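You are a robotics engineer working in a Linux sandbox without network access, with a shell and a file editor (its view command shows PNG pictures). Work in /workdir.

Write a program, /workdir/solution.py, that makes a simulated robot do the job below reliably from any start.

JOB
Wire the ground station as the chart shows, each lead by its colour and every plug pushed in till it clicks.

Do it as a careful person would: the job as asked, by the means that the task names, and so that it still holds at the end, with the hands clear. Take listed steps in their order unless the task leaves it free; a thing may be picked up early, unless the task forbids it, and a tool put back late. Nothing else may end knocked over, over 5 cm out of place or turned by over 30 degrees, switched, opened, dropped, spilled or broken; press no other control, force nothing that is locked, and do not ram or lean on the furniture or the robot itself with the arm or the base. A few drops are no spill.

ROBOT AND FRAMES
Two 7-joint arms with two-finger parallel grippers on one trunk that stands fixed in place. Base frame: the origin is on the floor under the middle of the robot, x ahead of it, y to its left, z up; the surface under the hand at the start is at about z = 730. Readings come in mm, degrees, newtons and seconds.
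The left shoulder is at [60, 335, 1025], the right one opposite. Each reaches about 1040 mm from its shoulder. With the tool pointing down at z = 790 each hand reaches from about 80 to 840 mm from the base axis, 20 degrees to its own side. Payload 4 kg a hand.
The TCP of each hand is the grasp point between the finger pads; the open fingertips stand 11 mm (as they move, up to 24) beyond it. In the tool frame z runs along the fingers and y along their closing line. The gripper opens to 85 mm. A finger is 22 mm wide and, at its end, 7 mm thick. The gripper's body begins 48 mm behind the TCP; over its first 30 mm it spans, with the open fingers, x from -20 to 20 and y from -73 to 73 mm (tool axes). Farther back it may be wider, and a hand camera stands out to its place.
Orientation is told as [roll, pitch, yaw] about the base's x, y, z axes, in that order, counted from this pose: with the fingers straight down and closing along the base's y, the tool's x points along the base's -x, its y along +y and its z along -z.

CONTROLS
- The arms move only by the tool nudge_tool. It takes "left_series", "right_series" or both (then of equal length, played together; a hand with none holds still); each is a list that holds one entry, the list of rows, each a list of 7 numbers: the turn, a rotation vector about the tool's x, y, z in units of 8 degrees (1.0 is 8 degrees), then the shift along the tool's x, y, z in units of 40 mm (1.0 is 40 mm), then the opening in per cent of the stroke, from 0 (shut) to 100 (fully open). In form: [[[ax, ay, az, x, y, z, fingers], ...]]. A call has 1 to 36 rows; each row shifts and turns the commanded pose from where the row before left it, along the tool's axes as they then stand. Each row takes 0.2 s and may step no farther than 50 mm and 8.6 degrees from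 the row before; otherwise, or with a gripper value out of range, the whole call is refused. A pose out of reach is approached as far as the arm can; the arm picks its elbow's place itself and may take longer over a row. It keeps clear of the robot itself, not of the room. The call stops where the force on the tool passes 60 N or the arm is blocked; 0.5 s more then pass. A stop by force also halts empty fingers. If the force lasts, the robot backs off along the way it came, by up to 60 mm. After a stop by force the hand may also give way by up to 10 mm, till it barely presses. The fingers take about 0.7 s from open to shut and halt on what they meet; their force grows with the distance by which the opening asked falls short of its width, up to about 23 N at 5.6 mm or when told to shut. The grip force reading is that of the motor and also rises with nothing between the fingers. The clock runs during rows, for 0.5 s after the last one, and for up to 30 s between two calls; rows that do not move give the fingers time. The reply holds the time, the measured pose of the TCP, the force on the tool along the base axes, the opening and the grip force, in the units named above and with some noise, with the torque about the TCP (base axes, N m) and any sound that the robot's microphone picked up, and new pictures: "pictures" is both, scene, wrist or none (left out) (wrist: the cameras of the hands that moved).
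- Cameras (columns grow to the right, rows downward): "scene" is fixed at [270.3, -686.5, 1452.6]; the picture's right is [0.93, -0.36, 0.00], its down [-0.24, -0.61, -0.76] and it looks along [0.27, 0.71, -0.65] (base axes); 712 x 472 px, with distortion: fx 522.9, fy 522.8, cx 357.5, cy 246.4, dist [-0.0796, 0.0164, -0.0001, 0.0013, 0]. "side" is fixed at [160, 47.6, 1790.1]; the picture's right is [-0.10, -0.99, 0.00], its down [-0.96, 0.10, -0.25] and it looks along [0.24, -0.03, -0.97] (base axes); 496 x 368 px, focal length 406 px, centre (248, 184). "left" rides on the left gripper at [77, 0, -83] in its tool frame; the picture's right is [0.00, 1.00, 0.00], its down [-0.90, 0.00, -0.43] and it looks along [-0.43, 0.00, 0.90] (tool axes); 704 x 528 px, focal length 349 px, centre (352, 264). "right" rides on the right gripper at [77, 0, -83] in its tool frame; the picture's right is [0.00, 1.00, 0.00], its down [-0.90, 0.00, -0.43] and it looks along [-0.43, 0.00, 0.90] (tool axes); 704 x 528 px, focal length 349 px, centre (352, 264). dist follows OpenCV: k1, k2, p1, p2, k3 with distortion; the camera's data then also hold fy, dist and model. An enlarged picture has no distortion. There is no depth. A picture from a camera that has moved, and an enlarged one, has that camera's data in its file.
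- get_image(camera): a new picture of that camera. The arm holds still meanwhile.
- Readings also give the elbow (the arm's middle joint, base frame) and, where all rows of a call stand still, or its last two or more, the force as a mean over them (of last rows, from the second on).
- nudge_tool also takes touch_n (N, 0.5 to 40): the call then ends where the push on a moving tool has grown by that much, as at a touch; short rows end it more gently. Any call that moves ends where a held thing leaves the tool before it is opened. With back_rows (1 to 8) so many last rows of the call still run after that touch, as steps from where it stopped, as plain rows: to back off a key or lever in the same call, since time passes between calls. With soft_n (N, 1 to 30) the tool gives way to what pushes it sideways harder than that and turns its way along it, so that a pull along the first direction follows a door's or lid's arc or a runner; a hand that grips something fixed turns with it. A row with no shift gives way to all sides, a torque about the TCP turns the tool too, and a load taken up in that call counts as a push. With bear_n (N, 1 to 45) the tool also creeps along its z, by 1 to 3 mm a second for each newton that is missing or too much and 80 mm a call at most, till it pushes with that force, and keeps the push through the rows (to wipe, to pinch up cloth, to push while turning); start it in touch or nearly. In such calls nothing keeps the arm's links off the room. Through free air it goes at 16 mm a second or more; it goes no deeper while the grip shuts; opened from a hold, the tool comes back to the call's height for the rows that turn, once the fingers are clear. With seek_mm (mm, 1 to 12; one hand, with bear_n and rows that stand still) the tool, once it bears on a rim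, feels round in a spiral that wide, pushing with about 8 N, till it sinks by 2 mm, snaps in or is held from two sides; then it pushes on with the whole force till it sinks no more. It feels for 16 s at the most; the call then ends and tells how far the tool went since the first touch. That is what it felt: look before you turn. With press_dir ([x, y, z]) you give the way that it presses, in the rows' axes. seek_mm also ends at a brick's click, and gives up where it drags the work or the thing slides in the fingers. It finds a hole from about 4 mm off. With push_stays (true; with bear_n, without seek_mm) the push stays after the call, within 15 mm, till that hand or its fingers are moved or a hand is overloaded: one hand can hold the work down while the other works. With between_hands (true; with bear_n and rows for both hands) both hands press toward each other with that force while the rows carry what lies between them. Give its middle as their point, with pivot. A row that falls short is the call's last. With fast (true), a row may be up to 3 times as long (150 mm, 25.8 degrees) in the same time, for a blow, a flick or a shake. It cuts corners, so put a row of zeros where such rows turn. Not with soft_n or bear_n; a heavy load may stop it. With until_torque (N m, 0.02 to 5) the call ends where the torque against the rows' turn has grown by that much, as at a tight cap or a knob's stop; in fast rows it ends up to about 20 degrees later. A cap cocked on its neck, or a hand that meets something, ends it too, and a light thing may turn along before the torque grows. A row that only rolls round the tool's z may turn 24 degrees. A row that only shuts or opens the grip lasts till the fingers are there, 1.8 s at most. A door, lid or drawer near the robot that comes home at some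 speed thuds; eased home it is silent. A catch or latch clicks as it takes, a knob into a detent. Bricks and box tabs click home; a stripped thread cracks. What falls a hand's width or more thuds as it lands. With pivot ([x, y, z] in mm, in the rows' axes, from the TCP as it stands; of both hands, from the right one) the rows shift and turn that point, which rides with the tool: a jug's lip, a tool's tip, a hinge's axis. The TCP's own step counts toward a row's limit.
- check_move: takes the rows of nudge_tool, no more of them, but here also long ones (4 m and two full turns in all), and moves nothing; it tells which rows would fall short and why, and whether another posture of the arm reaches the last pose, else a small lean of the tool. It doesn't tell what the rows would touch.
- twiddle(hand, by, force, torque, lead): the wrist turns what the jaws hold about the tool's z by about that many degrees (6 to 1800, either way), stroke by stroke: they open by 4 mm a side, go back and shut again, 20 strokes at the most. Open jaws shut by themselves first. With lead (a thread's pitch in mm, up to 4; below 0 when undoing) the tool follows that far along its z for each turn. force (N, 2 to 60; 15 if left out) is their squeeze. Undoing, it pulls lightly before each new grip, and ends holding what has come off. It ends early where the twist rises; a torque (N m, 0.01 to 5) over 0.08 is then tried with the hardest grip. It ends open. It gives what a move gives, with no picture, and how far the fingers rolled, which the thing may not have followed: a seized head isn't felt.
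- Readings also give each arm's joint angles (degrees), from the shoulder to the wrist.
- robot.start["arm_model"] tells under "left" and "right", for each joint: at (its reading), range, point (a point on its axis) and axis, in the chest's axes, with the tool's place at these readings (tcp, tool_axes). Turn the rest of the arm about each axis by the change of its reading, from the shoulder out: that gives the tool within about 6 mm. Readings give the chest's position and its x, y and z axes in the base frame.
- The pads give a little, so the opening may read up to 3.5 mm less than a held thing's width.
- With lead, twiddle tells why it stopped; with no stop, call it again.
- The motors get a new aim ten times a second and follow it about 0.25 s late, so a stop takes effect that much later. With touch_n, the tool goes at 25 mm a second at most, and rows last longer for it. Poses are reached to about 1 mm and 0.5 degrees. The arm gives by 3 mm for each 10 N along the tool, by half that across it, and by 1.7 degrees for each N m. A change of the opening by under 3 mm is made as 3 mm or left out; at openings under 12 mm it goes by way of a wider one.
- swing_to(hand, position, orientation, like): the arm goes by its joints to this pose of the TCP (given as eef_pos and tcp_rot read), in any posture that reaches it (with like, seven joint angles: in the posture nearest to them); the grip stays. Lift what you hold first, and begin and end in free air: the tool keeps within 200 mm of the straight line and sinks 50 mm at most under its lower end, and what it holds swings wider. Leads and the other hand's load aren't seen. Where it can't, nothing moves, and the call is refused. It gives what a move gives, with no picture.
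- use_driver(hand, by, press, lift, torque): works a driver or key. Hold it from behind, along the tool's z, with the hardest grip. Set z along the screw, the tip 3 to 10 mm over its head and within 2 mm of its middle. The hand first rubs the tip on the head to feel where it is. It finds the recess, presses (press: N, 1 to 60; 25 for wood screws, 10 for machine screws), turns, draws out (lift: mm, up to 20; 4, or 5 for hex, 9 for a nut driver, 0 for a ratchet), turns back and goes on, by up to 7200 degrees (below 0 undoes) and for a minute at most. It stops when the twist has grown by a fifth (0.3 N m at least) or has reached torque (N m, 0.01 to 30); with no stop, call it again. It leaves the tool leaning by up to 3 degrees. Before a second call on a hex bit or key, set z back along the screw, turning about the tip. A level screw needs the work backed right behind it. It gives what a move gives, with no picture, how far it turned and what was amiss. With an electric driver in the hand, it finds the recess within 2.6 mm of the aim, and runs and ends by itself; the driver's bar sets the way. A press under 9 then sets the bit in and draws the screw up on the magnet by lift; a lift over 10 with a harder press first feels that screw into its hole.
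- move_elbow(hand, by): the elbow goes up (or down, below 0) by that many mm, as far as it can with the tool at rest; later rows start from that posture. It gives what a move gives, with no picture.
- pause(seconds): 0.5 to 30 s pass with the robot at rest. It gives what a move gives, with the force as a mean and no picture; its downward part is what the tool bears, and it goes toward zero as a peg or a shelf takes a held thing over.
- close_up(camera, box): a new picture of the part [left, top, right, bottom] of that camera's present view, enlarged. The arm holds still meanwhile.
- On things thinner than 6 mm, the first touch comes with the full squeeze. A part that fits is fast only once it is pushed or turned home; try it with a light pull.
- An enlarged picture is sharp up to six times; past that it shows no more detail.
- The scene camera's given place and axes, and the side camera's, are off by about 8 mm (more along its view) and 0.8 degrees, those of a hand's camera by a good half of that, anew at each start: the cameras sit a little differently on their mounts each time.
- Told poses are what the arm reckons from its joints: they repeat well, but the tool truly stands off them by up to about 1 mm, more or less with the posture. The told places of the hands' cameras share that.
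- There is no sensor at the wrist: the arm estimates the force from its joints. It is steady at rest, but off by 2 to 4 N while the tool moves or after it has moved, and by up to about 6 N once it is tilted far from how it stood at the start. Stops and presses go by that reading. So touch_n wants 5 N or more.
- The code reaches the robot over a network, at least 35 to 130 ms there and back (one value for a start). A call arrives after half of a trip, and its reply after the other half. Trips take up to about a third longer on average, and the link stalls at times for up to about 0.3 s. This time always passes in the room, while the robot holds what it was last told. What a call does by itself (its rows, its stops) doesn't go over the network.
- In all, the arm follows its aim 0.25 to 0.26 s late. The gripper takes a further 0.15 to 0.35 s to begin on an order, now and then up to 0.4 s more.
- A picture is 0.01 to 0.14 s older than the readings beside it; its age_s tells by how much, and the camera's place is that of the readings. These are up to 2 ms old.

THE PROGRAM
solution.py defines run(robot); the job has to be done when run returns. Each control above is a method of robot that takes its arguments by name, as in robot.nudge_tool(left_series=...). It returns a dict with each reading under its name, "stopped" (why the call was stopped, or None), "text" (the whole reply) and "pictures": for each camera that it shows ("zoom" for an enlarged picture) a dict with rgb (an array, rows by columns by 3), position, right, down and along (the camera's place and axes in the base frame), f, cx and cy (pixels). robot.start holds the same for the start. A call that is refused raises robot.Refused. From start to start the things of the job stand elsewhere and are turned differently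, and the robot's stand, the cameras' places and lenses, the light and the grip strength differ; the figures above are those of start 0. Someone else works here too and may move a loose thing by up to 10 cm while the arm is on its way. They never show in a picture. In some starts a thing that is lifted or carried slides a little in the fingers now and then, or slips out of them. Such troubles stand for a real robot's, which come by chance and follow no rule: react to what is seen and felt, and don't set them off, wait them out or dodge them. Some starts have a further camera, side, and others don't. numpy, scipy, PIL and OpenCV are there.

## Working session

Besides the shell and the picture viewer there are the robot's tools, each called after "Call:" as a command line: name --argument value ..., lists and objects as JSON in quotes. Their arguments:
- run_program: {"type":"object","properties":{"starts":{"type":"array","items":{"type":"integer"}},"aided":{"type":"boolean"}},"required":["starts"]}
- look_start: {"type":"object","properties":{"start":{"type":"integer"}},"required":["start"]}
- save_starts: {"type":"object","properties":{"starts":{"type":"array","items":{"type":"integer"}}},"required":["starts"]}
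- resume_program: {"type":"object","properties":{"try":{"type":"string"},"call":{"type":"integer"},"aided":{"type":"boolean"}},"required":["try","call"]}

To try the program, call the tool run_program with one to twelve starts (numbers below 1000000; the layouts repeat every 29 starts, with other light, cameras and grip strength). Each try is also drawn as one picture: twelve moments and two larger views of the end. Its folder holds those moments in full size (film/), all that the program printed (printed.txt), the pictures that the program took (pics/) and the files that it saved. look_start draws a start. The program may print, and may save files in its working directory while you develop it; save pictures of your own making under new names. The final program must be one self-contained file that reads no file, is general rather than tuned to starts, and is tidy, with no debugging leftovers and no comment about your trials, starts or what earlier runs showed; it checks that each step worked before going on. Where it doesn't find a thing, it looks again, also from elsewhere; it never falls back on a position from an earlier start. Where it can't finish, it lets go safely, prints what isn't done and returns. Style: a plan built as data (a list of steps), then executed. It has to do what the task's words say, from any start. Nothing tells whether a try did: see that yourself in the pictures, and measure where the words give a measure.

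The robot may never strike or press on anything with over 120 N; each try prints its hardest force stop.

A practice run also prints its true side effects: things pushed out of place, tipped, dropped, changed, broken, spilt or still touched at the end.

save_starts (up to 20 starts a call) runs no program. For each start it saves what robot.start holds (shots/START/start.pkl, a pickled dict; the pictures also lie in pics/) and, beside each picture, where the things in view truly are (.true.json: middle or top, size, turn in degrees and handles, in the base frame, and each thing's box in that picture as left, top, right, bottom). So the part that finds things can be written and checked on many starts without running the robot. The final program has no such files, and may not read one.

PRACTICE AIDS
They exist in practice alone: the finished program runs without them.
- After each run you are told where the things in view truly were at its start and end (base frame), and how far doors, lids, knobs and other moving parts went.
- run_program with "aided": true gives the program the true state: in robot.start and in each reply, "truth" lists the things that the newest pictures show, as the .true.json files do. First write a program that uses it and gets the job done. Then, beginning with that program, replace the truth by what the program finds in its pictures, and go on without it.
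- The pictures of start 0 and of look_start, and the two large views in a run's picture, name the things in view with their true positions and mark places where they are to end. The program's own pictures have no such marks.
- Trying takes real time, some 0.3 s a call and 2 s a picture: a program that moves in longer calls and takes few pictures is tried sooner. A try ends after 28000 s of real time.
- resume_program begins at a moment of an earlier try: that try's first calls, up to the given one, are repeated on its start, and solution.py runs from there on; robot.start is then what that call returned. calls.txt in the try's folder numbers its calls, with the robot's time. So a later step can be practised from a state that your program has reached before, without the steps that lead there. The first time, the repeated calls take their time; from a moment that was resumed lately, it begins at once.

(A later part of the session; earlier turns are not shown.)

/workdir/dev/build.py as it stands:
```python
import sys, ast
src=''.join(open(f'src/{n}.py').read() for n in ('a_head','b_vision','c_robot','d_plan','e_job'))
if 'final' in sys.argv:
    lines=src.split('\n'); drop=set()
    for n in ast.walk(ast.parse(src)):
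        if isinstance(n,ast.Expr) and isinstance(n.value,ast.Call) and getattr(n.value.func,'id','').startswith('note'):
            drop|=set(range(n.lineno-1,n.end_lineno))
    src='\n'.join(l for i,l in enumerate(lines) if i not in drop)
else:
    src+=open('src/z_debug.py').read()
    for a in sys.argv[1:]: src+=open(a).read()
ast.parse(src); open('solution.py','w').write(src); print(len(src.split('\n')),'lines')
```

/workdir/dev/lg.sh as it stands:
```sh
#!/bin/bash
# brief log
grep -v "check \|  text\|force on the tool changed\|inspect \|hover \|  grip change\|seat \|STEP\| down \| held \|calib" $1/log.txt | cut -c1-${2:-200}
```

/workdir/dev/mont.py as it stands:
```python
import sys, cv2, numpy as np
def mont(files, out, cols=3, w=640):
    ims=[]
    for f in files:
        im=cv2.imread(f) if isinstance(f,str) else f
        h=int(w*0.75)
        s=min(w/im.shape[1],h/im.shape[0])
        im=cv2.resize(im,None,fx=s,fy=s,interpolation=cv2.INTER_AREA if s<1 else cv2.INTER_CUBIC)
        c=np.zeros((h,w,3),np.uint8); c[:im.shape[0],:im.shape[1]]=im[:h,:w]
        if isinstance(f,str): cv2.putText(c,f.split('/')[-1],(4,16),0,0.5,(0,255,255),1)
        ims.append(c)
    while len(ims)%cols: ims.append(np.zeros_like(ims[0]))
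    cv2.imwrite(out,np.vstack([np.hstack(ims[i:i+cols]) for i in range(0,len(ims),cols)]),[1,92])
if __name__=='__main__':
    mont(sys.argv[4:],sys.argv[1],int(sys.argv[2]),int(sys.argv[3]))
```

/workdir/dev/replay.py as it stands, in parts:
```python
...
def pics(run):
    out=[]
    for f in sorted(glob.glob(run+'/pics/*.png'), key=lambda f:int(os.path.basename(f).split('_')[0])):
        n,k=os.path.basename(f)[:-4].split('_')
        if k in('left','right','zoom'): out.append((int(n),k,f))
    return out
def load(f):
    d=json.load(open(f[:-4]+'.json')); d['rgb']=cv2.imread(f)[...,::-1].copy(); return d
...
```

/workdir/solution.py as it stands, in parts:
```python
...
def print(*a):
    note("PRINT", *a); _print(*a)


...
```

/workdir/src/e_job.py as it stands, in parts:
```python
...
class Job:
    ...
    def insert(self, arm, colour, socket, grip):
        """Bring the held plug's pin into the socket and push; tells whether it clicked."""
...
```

```bash
cd /workdir && dev/lg.sh runs/051_start10024 190 | grep -v joints | head -24; grep -n -A14 "\[ 88 " runs/051_start10024/log.txt | cut -c1-170 | tail -16; ls runs/051_start10024/*.jpg | head -14; python3 dev/build.py final; awk 'length>120' solution.py | wc -l; cp solution.py dev/final_e.py; rm -rf src_v7; cp -r src src_v7; python3 -c "print([ (s,s%29) for s in (11039,11068,11097,11023,11020,11021,11034,11026,11044,11045,11046,11030)])"
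```

```text
[ 24   782] ends [('w', ' VIDEO', -3, {})] -> monitor VIDEO
[ 26   789] places [(0.0, 18.0, 0.0, 34.0, 0.0, 0.0), (1.8, 15.0, 0.0, 34.0, 0.0, 0.0)]
[ 28   802] move right lean -35.00 yaw -35.00 cost 7.89 open 34 None
[ 29   802] move right lean -35.00 yaw -35.00 cost 7.89 open 34 None
[ 30   802] move right lean -35.00 yaw -35.00 cost 7.89 open 34 None
[ 32   802] move left lean 22.00 yaw 107.49 cost 48.49 open 34 ([ -80. -580.    6.] -35.00)
[ 41   843] PRINT wire_next_plug: the white lead has snagged
[ 43   848] gap recorder SCREEN None 
[ 45   849] gap recorder SCREEN None 
[ 45   849] PRINT wire_next_plug: the white plug is not in recorder SCREEN
[ 47   853] gap monitor 12 V -0.75 
[ 49   854] gap battery OUT B -0.50 
[ 51   856] gap battery OUT A -0.75 
[ 53   860] gap receiver 12 V -1.75 
[ 55   862] gap receiver AV OUT -1.50 
[ 57   864] gap recorder AV IN -1.00 
[ 63   869] ends [('w', 'SCREEN', 105, {'y': 70}), ('w', ' VIDEO', 4, {})] -> monitor VIDEO
[ 65   874] move left lean 0.00 yaw 81.00 cost 44.23 open 22 [-70.5 -25.7   0. ]
[ 69   883] pinch at [ 0.3  1.  -2. ]
[ 72   886] pinched 8.40
[ 73   890] pulled 8.40 [-70.3 -25.8   0.4]
[ 81   906] ends [('w', 'SCREEN', 105, {'y': 68}), ('w', ' VIDEO', 4, {})] -> monitor VIDEO
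[ 83   910] places [(0.0, 18.0, 0.0, 34.0, 0.0, 0.0), (1.8, 15.0, 0.0, 34.0, 0.0, 0.0)]
[ 85   919] move right lean -35.00 yaw -35.00 cost 7.89 open 34 None
69:[ 88   919] check right every row is in reach
70:[ 88   919] move right lean 0.00 yaw -119.62 cost 33.27 open 34 ([ -80. -610.    6.] -35.00)
71-[ 91   935] hover white [-144.   -66.6    8.3] [   1.2    4.9 -119.5] score 0.00 share 0.74 
72-[ 93   939] down [-0.1  0.1 -0.6] 20.70 26.60
73-[ 96   976]   reply  thud
74-[ 96   976]   joints left [-81.7, 42.2, -90.4, 84.1, 42.6, 95.0, 175.0]
75-[ 96   976]   joints right [-38.1, 38.9, -63.0, 91.4, 40.7, 70.3, 112.3]
76-[102   983] ends [('w', 'SCREEN', 105, {'y': 62}), ('w', ' VIDEO', 105, {'b': 117})] -> monitor VIDEO
77-[103   990]   joints right [-37.2, 50.1, -69.7, 69.7, 42.2, 97.6, 155.5]
78-[104   990] check right right hand would fall short: row 1, 2, 3, 4, 5, 6 (row 1: joint 6, 7 at its end (1 is at the shoulder); short by 25.0 mm and 35.0 degrees; anot
79-[105   990] check right every row is in reach
80-[105   990] move right lean 8.00 yaw -97.50 cost 18.86 open 22 [-42.3  15.4   0. ]
81-[109   999]   reply stopped in row 6 (right hand): the force on the tool changed by as much as was asked; the commanded pose now l 
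82-[109   999] pinch at [ 1.1 -0.6 -1.4]
83-[112  1002] pinched 8.70
84-[113  1005] pulled 8.70 [-42.9  15.2  -0.4]
runs/051_start10024/d001_009_ground.jpg
runs/051_start10024/d002_018_ground.jpg
runs/051_start10024/d003_024_ground.jpg
runs/051_start10024/d004_026_inspect_white.jpg
runs/051_start10024/d005_035_hover_white.jpg
runs/051_start10024/d006_063_ground.jpg
runs/051_start10024/d007_065_ground_pull.jpg
runs/051_start10024/d008_081_ground.jpg
runs/051_start10024/d009_083_inspect_white.jpg
runs/051_start10024/d010_091_hover_white.jpg
runs/051_start10024/d011_102_ground.jpg
runs/051_start10024/d012_105_ground_pull.jpg
runs/051_start10024/d013_121_ground.jpg
runs/051_start10024/d014_123_ground_pull.jpg
1661 lines
0
[(11039, 19), (11068, 19), (11097, 19), (11023, 3), (11020, 0), (11021, 1), (11034, 14), (11026, 6), (11044, 24), (11045, 25), (11046, 26), (11030, 10)]
```

Call:
run_program --starts '[11039,11023,11020,11068,11021,11034,11026,11097,11044,11045,11046,11030]'

```text
start 11039: the program ran to its end; ended at 865 s after 450 calls; force stops 0; side effects: none; picture: runs/052_start11039/film.png
truly, at the start (base frame, mm): yellow lead middle [408.0, 79.0, 733.0]; yellow plug middle [470.0, 147.0, 736.0], turned -73.0 degrees; yellow plug middle [498.0, 56.0, 737.0], turned -73.0 degrees; red lead middle [497.0, 75.0, 733.0]; red plug middle [578.0, 115.0, 736.0], turned -95.0 degrees; red plug middle [570.0, 20.0, 736.0], turned -95.0 degrees; blue lead middle [405.0, -170.0, 733.0]; blue plug middle [499.0, -162.0, 736.0], turned -118.0 degrees; blue plug middle [449.0, -254.0, 736.0], turned -118.0 degrees; white lead middle [512.0, 67.0, 734.0]; white plug middle [646.0, 382.0, 736.0], turned -96.0 degrees; white plug middle [576.0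, -244.0, 736.0], turned -96.0 degrees
truly, at the end (base frame, mm): yellow lead middle [541.0, 147.0, 761.0]; yellow plug middle [613.0, 190.0, 770.0], turned -90.0 degrees; yellow plug middle [613.0, 80.0, 770.0], turned -90.0 degrees; red lead middle [536.0, -36.0, 761.0]; red plug middle [610.0, 20.0, 771.0], turned -90.0 degrees; red plug middle [610.0, -95.0, 769.0], turned -90.0 degrees; blue lead middle [536.0, -224.0, 760.0]; blue plug middle [611.0, -155.0, 770.0], turned -90.0 degrees; blue plug middle [611.0, -290.0, 770.0], turned -90.0 degrees; white lead middle [521.0, -69.0, 749.0]; white plug middle [610.0, 250.0, 770.0], turned -90.0 degrees; white plug middle [611.0, -360.0, 770.0], turned -90.0 degrees
All leads are wired.

start 11023: the program ran to its end; ended at 617 s after 352 calls; force stops 0; side effects: none; picture: runs/052_start11023/film.png
truly, at the start (base frame, mm): yellow lead middle [343.0, 146.0, 733.0]; yellow plug middle [435.0, 139.0, 736.0], turned -125.0 degrees; yellow plug middle [380.0, 61.0, 736.0], turned -125.0 degrees; red lead middle [320.0, -106.0, 733.0]; red plug middle [365.0, -28.0, 736.0], turned -62.0 degrees; red plug middle [410.0, -111.0, 736.0], turned -62.0 degrees; blue lead middle [241.0, -247.0, 734.0]; blue plug middle [309.0, -182.0, 737.0], turned -79.0 degrees; blue plug middle [327.0, -284.0, 736.0], turned -80.0 degrees; white lead middle [271.0, -55.0, 733.0]; white plug middle [414.0, 258.0, 736.0], turned -93.0 degrees; white plug middle [386.0, -371.0, 736.0], turned -92.0 degrees; wiring chart middle [780.0, 127.0, 863.0], turned -90.0 degrees
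truly, at the end (base frame, mm): yellow lead middle [385.0, 135.0, 763.0]; yellow plug middle [463.0, 190.0, 770.0], turned -90.0 degrees; yellow plug middle [463.0, 80.0, 770.0], turned -90.0 degrees; red lead middle [386.0, -37.0, 763.0]; red plug middle [461.0, 20.0, 770.0], turned -90.0 degrees; red plug middle [461.0, -95.0, 770.0], turned -90.0 degrees; blue lead middle [387.0, -221.0, 755.0]; blue plug middle [461.0, -155.0, 770.0], turned -90.0 degrees; blue plug middle [461.0, -290.0, 770.0], turned -90.0 degrees; white lead middle [347.0, -62.0, 742.0]; white plug middle [460.0, 250.0, 770.0], turned -90.0 degrees; white plug middle [461.0, -360.0, 770.0], turned -90.0 degrees
All leads are wired.

start 11020: the program ran to its end; ended at 616 s after 322 calls; force stops 0; side effects: none; picture: runs/052_start11020/film.png
truly, at the start (base frame, mm): yellow lead middle [346.0, 42.0, 733.0]; yellow plug middle [437.0, 58.0, 736.0], turned -111.0 degrees; yellow plug middle [403.0, -30.0, 736.0], turned -111.0 degrees; red lead middle [343.0, -30.0, 734.0]; red plug middle [421.0, 17.0, 736.0], turned -90.0 degrees; red plug middle [419.0, -78.0, 736.0], turned -91.0 degrees; blue lead middle [336.0, -245.0, 733.0]; blue plug middle [392.0, -169.0, 736.0], turned -70.0 degrees; blue plug middle [428.0, -267.0, 736.0], turned -70.0 degrees; white lead middle [323.0, 89.0, 733.0]; white plug middle [457.0, 404.0, 736.0], turned -90.0 degrees; white plug middle [454.0, -226.0, 736.0], turned -92.0 degrees; wiring chart middle [810.0, 24.0, 863.0], turned -88.0 degrees
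truly, at the end (base frame, mm): yellow lead middle [435.0, 135.0, 762.0]; yellow plug middle [513.0, 190.0, 770.0], turned -90.0 degrees; yellow plug middle [513.0, 80.0, 770.0], turned -90.0 degrees; red lead middle [436.0, -37.0, 763.0]; red plug middle [511.0, 20.0, 770.0], turned -90.0 degrees; red plug middle [511.0, -95.0, 770.0], turned -90.0 degrees; blue lead middle [436.0, -223.0, 762.0]; blue plug middle [511.0, -155.0, 770.0], turned -90.0 degrees; blue plug middle [511.0, -290.0, 770.0], turned -90.0 degrees; white lead middle [361.0, -42.0, 740.0]; white plug middle [510.0, 250.0, 770.0], turned -90.0 degrees; white plug middle [511.0, -360.0, 770.0], turned -90.0 degrees
All leads are wired.

start 11068: the program ran to its end; ended at 706 s after 364 calls; force stops 0; side effects: none; picture: runs/052_start11068/film.png
truly, at the start (base frame, mm): yellow lead middle [408.0, 79.0, 733.0]; yellow plug middle [470.0, 147.0, 736.0], turned -73.0 degrees; yellow plug middle [498.0, 56.0, 737.0], turned -73.0 degrees; red lead middle [497.0, 75.0, 733.0]; red plug middle [578.0, 115.0, 736.0], turned -95.0 degrees; red plug middle [570.0, 20.0, 736.0], turned -95.0 degrees; blue lead middle [405.0, -170.0, 733.0]; blue plug middle [499.0, -162.0, 736.0], turned -118.0 degrees; blue plug middle [449.0, -254.0, 736.0], turned -118.0 degrees; white lead middle [512.0, 67.0, 734.0]; white plug middle [646.0, 382.0, 736.0], turned -96.0 degrees; white plug middle [576.0, -244.0, 736.0], turned -96.0 degrees
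truly, at the end (base frame, mm): yellow lead middle [547.0, 151.0, 761.0]; yellow plug middle [613.0, 190.0, 770.0], turned -90.0 degrees; yellow plug middle [613.0, 80.0, 770.0], turned -90.0 degrees; red lead middle [536.0, -36.0, 762.0]; red plug middle [611.0, 20.0, 770.0], turned -90.0 degrees; red plug middle [611.0, -95.0, 770.0], turned -90.0 degrees; blue lead middle [536.0, -223.0, 759.0]; blue plug middle [611.0, -155.0, 770.0], turned -90.0 degrees; blue plug middle [611.0, -290.0, 770.0], turned -90.0 degrees; white lead middle [510.0, -66.0, 748.0]; white plug middle [610.0, 250.0, 770.0], turned -90.0 degrees; white plug middle [611.0, -360.0, 770.0], turned -90.0 degrees
All leads are wired.

start 11021: the program ran to its end; ended at 673 s after 341 calls; force stops 0; side effects: none; picture: runs/052_start11021/film.png
truly, at the start (base frame, mm): yellow lead middle [374.0, 80.0, 733.0]; yellow plug middle [426.0, 156.0, 736.0], turned -65.0 degrees; yellow plug middle [466.0, 70.0, 736.0], turned -65.0 degrees; red lead middle [374.0, -67.0, 733.0]; red plug middle [437.0, -2.0, 736.0], turned -75.0 degrees; red plug middle [461.0, -94.0, 736.0], turned -75.0 degrees; blue lead middle [282.0, -197.0, 733.0]; blue plug middle [334.0, -122.0, 736.0], turned -69.0 degrees; blue plug middle [372.0, -203.0, 736.0], turned -59.0 degrees; white lead middle [265.0, -72.0, 708.0]; white plug middle [377.0, 259.0, 736.0], turned -74.0 degrees; white plug middle [400.0, -369.0, 736.0], turned -85.0 degrees
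truly, at the end (base frame, mm): yellow lead middle [435.0, 135.0, 763.0]; yellow plug middle [513.0, 190.0, 770.0], turned -90.0 degrees; yellow plug middle [513.0, 80.0, 770.0], turned -90.0 degrees; red lead middle [436.0, -37.0, 763.0]; red plug middle [511.0, 20.0, 770.0], turned -90.0 degrees; red plug middle [511.0, -95.0, 770.0], turned -90.0 degrees; blue lead middle [437.0, -223.0, 754.0]; blue plug middle [511.0, -155.0, 770.0], turned -90.0 degrees; blue plug middle [511.0, -290.0, 770.0], turned -90.0 degrees; white lead middle [392.0, -44.0, 742.0]; white plug middle [510.0, 250.0, 770.0], turned -90.0 degrees; white plug middle [510.0, -360.0, 770.0], turned -90.0 degrees
All leads are wired.

start 11034: the program ran to its end; ended at 610 s after 304 calls; force stops 0; side effects: none; picture: runs/052_start11034/film.png
truly, at the start (base frame, mm): yellow lead middle [349.0, 156.0, 733.0]; yellow plug middle [442.0, 155.0, 736.0], turned -122.0 degrees; yellow plug middle [392.0, 74.0, 736.0], turned -122.0 degrees; red lead middle [341.0, -52.0, 733.0]; red plug middle [409.0, 8.0, 736.0], turned -80.0 degrees; red plug middle [425.0, -86.0, 736.0], turned -80.0 degrees; blue lead middle [303.0, -193.0, 733.0]; blue plug middle [387.0, -149.0, 736.0], turned -96.0 degrees; blue plug middle [376.0, -253.0, 736.0], turned -96.0 degrees; white lead middle [249.0, -28.0, 649.0]; white plug middle [339.0, 279.0, 740.0], turned -62.0 degrees; white plug middle [358.0, -323.0, 740.0], turned -111.0 degrees
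truly, at the end (base frame, mm): yellow lead middle [435.0, 135.0, 763.0]; yellow plug middle [513.0, 190.0, 770.0], turned -90.0 degrees; yellow plug middle [513.0, 80.0, 770.0], turned -90.0 degrees; red lead middle [436.0, -37.0, 763.0]; red plug middle [511.0, 20.0, 770.0], turned -90.0 degrees; red plug middle [511.0, -95.0, 770.0], turned -90.0 degrees; blue lead middle [436.0, -223.0, 758.0]; blue plug middle [511.0, -155.0, 769.0], turned -90.0 degrees; blue plug middle [511.0, -290.0, 769.0], turned -90.0 degrees; white lead middle [356.0, -60.0, 740.0]; white plug middle [510.0, 250.0, 770.0], turned -90.0 degrees; white plug middle [510.0, -360.0, 770.0], turned -90.0 degrees
All leads are wired.

start 11026: the program ran to its end; ended at 521 s after 278 calls; force stops 0; side effects: none; picture: runs/052_start11026/film.png
truly, at the start (base frame, mm): yellow lead middle [446.0, 361.0, 733.0]; yellow plug middle [538.0, 366.0, 736.0], turned -118.0 degrees; yellow plug middle [494.0, 282.0, 736.0], turned -118.0 degrees; red lead middle [494.0, 79.0, 733.0]; red plug middle [528.0, 163.0, 736.0], turned -54.0 degrees; red plug middle [585.0, 86.0, 736.0], turned -54.0 degrees; blue lead middle [445.0, -107.0, 733.0]; blue plug middle [487.0, -23.0, 736.0], turned -59.0 degrees; blue plug middle [540.0, -114.0, 736.0], turned -61.0 degrees; white lead middle [356.0, 141.0, 656.0]; white plug middle [457.0, 440.0, 741.0], turned -67.0 degrees; white plug middle [463.0, -167.0, 740.0], turned -118.0 degrees
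truly, at the end (base frame, mm): yellow lead middle [535.0, 285.0, 761.0]; yellow plug middle [613.0, 340.0, 770.0], turned -90.0 degrees; yellow plug middle [613.0, 230.0, 770.0], turned -90.0 degrees; red lead middle [536.0, 113.0, 760.0]; red plug middle [611.0, 170.0, 770.0], turned -90.0 degrees; red plug middle [611.0, 55.0, 769.0], turned -90.0 degrees; blue lead middle [536.0, -72.0, 762.0]; blue plug middle [611.0, -5.0, 770.0], turned -90.0 degrees; blue plug middle [611.0, -140.0, 770.0], turned -90.0 degrees; white lead middle [455.0, 96.0, 740.0]; white plug middle [610.0, 400.0, 770.0], turned -90.0 degrees; white plug middle [610.0, -210.0, 770.0], turned -90.0 degrees
wire_next_plug: the white plug is rolled in the fingers
All leads are wired.

start 11097: the program ran to its end; ended at 718 s after 364 calls; force stops 0; side effects: none; picture: runs/052_start11097/film.png
truly, at the start (base frame, mm): yellow lead middle [408.0, 79.0, 733.0]; yellow plug middle [470.0, 147.0, 736.0], turned -73.0 degrees; yellow plug middle [498.0, 56.0, 737.0], turned -73.0 degrees; red lead middle [497.0, 75.0, 733.0]; red plug middle [578.0, 115.0, 736.0], turned -95.0 degrees; red plug middle [570.0, 20.0, 736.0], turned -95.0 degrees; blue lead middle [405.0, -170.0, 733.0]; blue plug middle [499.0, -162.0, 736.0], turned -118.0 degrees; blue plug middle [449.0, -254.0, 736.0], turned -118.0 degrees; white lead middle [512.0, 67.0, 734.0]; white plug middle [646.0, 382.0, 736.0], turned -96.0 degrees; white plug middle [576.0, -244.0, 736.0], turned -96.0 degrees
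truly, at the end (base frame, mm): yellow lead middle [547.0, 151.0, 761.0]; yellow plug middle [613.0, 190.0, 770.0], turned -90.0 degrees; yellow plug middle [613.0, 80.0, 770.0], turned -90.0 degrees; red lead middle [536.0, -36.0, 761.0]; red plug middle [611.0, 20.0, 770.0], turned -90.0 degrees; red plug middle [611.0, -95.0, 770.0], turned -90.0 degrees; blue lead middle [536.0, -223.0, 759.0]; blue plug middle [611.0, -155.0, 770.0], turned -90.0 degrees; blue plug middle [611.0, -290.0, 770.0], turned -90.0 degrees; white lead middle [506.0, -64.0, 748.0]; white plug middle [610.0, 250.0, 770.0], turned -90.0 degrees; white plug middle [611.0, -360.0, 770.0], turned -90.0 degrees
All leads are wired.

start 11044: the program ran to its end; ended at 572 s after 311 calls; force stops 0; side effects: none; picture: runs/052_start11044/film.png
truly, at the start (base frame, mm): yellow lead middle [476.0, 54.0, 733.0]; yellow plug middle [540.0, 121.0, 736.0], turned -74.0 degrees; yellow plug middle [565.0, 30.0, 736.0], turned -74.0 degrees; red lead middle [457.0, 29.0, 734.0]; red plug middle [538.0, 70.0, 736.0], turned -94.0 degrees; red plug middle [528.0, -24.0, 736.0], turned -93.0 degrees; blue lead middle [418.0, -133.0, 733.0]; blue plug middle [507.0, -101.0, 736.0], turned -104.0 degrees; blue plug middle [481.0, -203.0, 736.0], turned -104.0 degrees; white lead middle [364.0, -58.0, 696.0]; white plug middle [514.0, 255.0, 736.0], turned -72.0 degrees; white plug middle [484.0, -370.0, 736.0], turned -100.0 degrees
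truly, at the end (base frame, mm): yellow lead middle [535.0, 85.0, 763.0]; yellow plug middle [613.0, 140.0, 770.0], turned -90.0 degrees; yellow plug middle [613.0, 30.0, 770.0], turned -90.0 degrees; red lead middle [536.0, -88.0, 760.0]; red plug middle [610.0, -30.0, 769.0], turned -89.0 degrees; red plug middle [611.0, -145.0, 770.0], turned -90.0 degrees; blue lead middle [536.0, -272.0, 761.0]; blue plug middle [611.0, -205.0, 770.0], turned -90.0 degrees; blue plug middle [611.0, -340.0, 770.0], turned -90.0 degrees; white lead middle [464.0, -95.0, 739.0]; white plug middle [610.0, 200.0, 770.0], turned -90.0 degrees; white plug middle [610.0, -410.0, 769.0], turned -90.0 degrees
wire_next_plug: the white plug is not in monitor VIDEO
All leads are wired.

start 11045: the program ran to its end; ended at 547 s after 298 calls; force stops 0; side effects: none; picture: runs/052_start11045/film.png
truly, at the start (base frame, mm): yellow lead middle [435.0, 123.0, 733.0]; yellow plug middle [511.0, 170.0, 736.0], turned -91.0 degrees; yellow plug middle [517.0, 75.0, 736.0], turned -92.0 degrees; red lead middle [454.0, 128.0, 736.0]; red plug middle [554.0, 125.0, 736.0], turned -118.0 degrees; red plug middle [480.0, 45.0, 737.0], turned -125.0 degrees; blue lead middle [433.0, -21.0, 733.0]; blue plug middle [528.0, -19.0, 736.0], turned -123.0 degrees; blue plug middle [471.0, -108.0, 736.0], turned -123.0 degrees; white lead middle [382.0, 77.0, 730.0]; white plug middle [469.0, 407.0, 736.0], turned -82.0 degrees; white plug middle [553.0, -217.0, 736.0], turned -82.0 degrees
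truly, at the end (base frame, mm): yellow lead middle [535.0, 235.0, 763.0]; yellow plug middle [613.0, 290.0, 770.0], turned -90.0 degrees; yellow plug middle [613.0, 180.0, 770.0], turned -90.0 degrees; red lead middle [536.0, 62.0, 763.0]; red plug middle [611.0, 120.0, 770.0], turned -90.0 degrees; red plug middle [611.0, 5.0, 770.0], turned -90.0 degrees; blue lead middle [536.0, -123.0, 762.0]; blue plug middle [611.0, -55.0, 770.0], turned -90.0 degrees; blue plug middle [611.0, -190.0, 770.0], turned -90.0 degrees; white lead middle [459.0, 53.0, 740.0]; white plug middle [610.0, 350.0, 771.0], turned -90.0 degrees; white plug middle [610.0, -260.0, 770.0], turned -90.0 degrees
All leads are wired.

start 11046: the program ran to its end; ended at 591 s after 318 calls; force stops 0; side effects: none; picture: runs/052_start11046/film.png
truly, at the start (base frame, mm): yellow lead middle [293.0, 264.0, 733.0]; yellow plug middle [372.0, 311.0, 736.0], turned -90.0 degrees; yellow plug middle [372.0, 216.0, 736.0], turned -90.0 degrees; red lead middle [299.0, 19.0, 733.0]; red plug middle [352.0, 92.0, 736.0], turned -67.0 degrees; red plug middle [388.0, 4.0, 736.0], turned -67.0 degrees; blue lead middle [246.0, -117.0, 733.0]; blue plug middle [330.0, -74.0, 736.0], turned -96.0 degrees; blue plug middle [319.0, -179.0, 736.0], turned -96.0 degrees; white lead middle [301.0, 87.0, 737.0]; white plug middle [370.0, 429.0, 736.0], turned -137.0 degrees; white plug middle [366.0, -223.0, 736.0], turned -111.0 degrees
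truly, at the end (base frame, mm): yellow lead middle [386.0, 234.0, 760.0]; yellow plug middle [463.0, 290.0, 770.0], turned -90.0 degrees; yellow plug middle [463.0, 180.0, 770.0], turned -90.0 degrees; red lead middle [386.0, 63.0, 763.0]; red plug middle [461.0, 120.0, 770.0], turned -90.0 degrees; red plug middle [461.0, 5.0, 770.0], turned -90.0 degrees; blue lead middle [386.0, -123.0, 760.0]; blue plug middle [461.0, -55.0, 770.0], turned -90.0 degrees; blue plug middle [461.0, -190.0, 770.0], turned -90.0 degrees; white lead middle [307.0, 26.0, 744.0]; white plug middle [460.0, 350.0, 769.0], turned 90.0 degrees; white plug middle [461.0, -260.0, 770.0], turned -90.0 degrees
All leads are wired.

start 11030: the program ran to its end; ended at 484 s after 260 calls; force stops 0; side effects: none; picture: runs/052_start11030/film.png
truly, at the start (base frame, mm): yellow lead middle [384.0, 6.0, 735.0]; yellow plug middle [429.0, 86.0, 737.0], turned -62.0 degrees; yellow plug middle [479.0, 0.0, 736.0], turned -64.0 degrees; red lead middle [363.0, 4.0, 733.0]; red plug middle [453.0, 27.0, 736.0], turned -106.0 degrees; red plug middle [421.0, -63.0, 736.0], turned -106.0 degrees; blue lead middle [393.0, -197.0, 733.0]; blue plug middle [432.0, -111.0, 736.0], turned -58.0 degrees; blue plug middle [488.0, -200.0, 736.0], turned -58.0 degrees; white lead middle [334.0, -74.0, 732.0]; white plug middle [490.0, 232.0, 736.0], turned -94.0 degrees; white plug middle [440.0, -396.0, 736.0], turned -95.0 degrees
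truly, at the end (base frame, mm): yellow lead middle [485.0, 135.0, 763.0]; yellow plug middle [563.0, 190.0, 770.0], turned -90.0 degrees; yellow plug middle [563.0, 80.0, 770.0], turned -90.0 degrees; red lead middle [486.0, -37.0, 763.0]; red plug middle [561.0, 20.0, 770.0], turned -90.0 degrees; red plug middle [561.0, -95.0, 770.0], turned -90.0 degrees; blue lead middle [486.0, -222.0, 760.0]; blue plug middle [561.0, -155.0, 770.0], turned -90.0 degrees; blue plug middle [561.0, -290.0, 770.0], turned -90.0 degrees; white lead middle [407.0, -60.0, 740.0]; white plug middle [560.0, 250.0, 770.0], turned -90.0 degrees; white plug middle [561.0, -360.0, 770.0], turned -90.0 degrees
All leads are wired.
```

```bash
cd /workdir && python3 - <<'E'
import sys,glob,json,os
sys.path.insert(0,'dev')
from replay import *
run='runs/052_start11044'
Z=[(n,f) for n,k,f in pics(run) if k=='zoom']
sel=[]
for n,f in Z:
    d=json.load(open(f[:-4]+'.json'))
    if d['position'][1]<-330: sel.append(f); print(n,np.round(d['position']).tolist(),end=' | ')
open('/tmp/sel.txt','w').write(' '.join(sel))
E
python3 dev/mont.py /tmp/m.png 6 260 $(cat /tmp/sel.txt)
```

```text
41 [454.0, -341.0, 807.0] | 53 [473.0, -342.0, 1049.0] | 126 [486.0, -370.0, 1061.0] | 130 [338.0, -346.0, 836.0] | 135 [456.0, -410.0, 799.0] | 149 [474.0, -412.0, 1048.0] | 151 [433.0, -386.0, 1050.0] | 189 [584.0, -409.0, 1062.0] | 193 [449.0, -393.0, 831.0] | 197 [456.0, -410.0, 810.0] | 209 [474.0, -412.0, 1049.0] | 347 [473.0, -341.0, 1050.0] | 349 [474.0, -412.0, 1049.0] | 
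```

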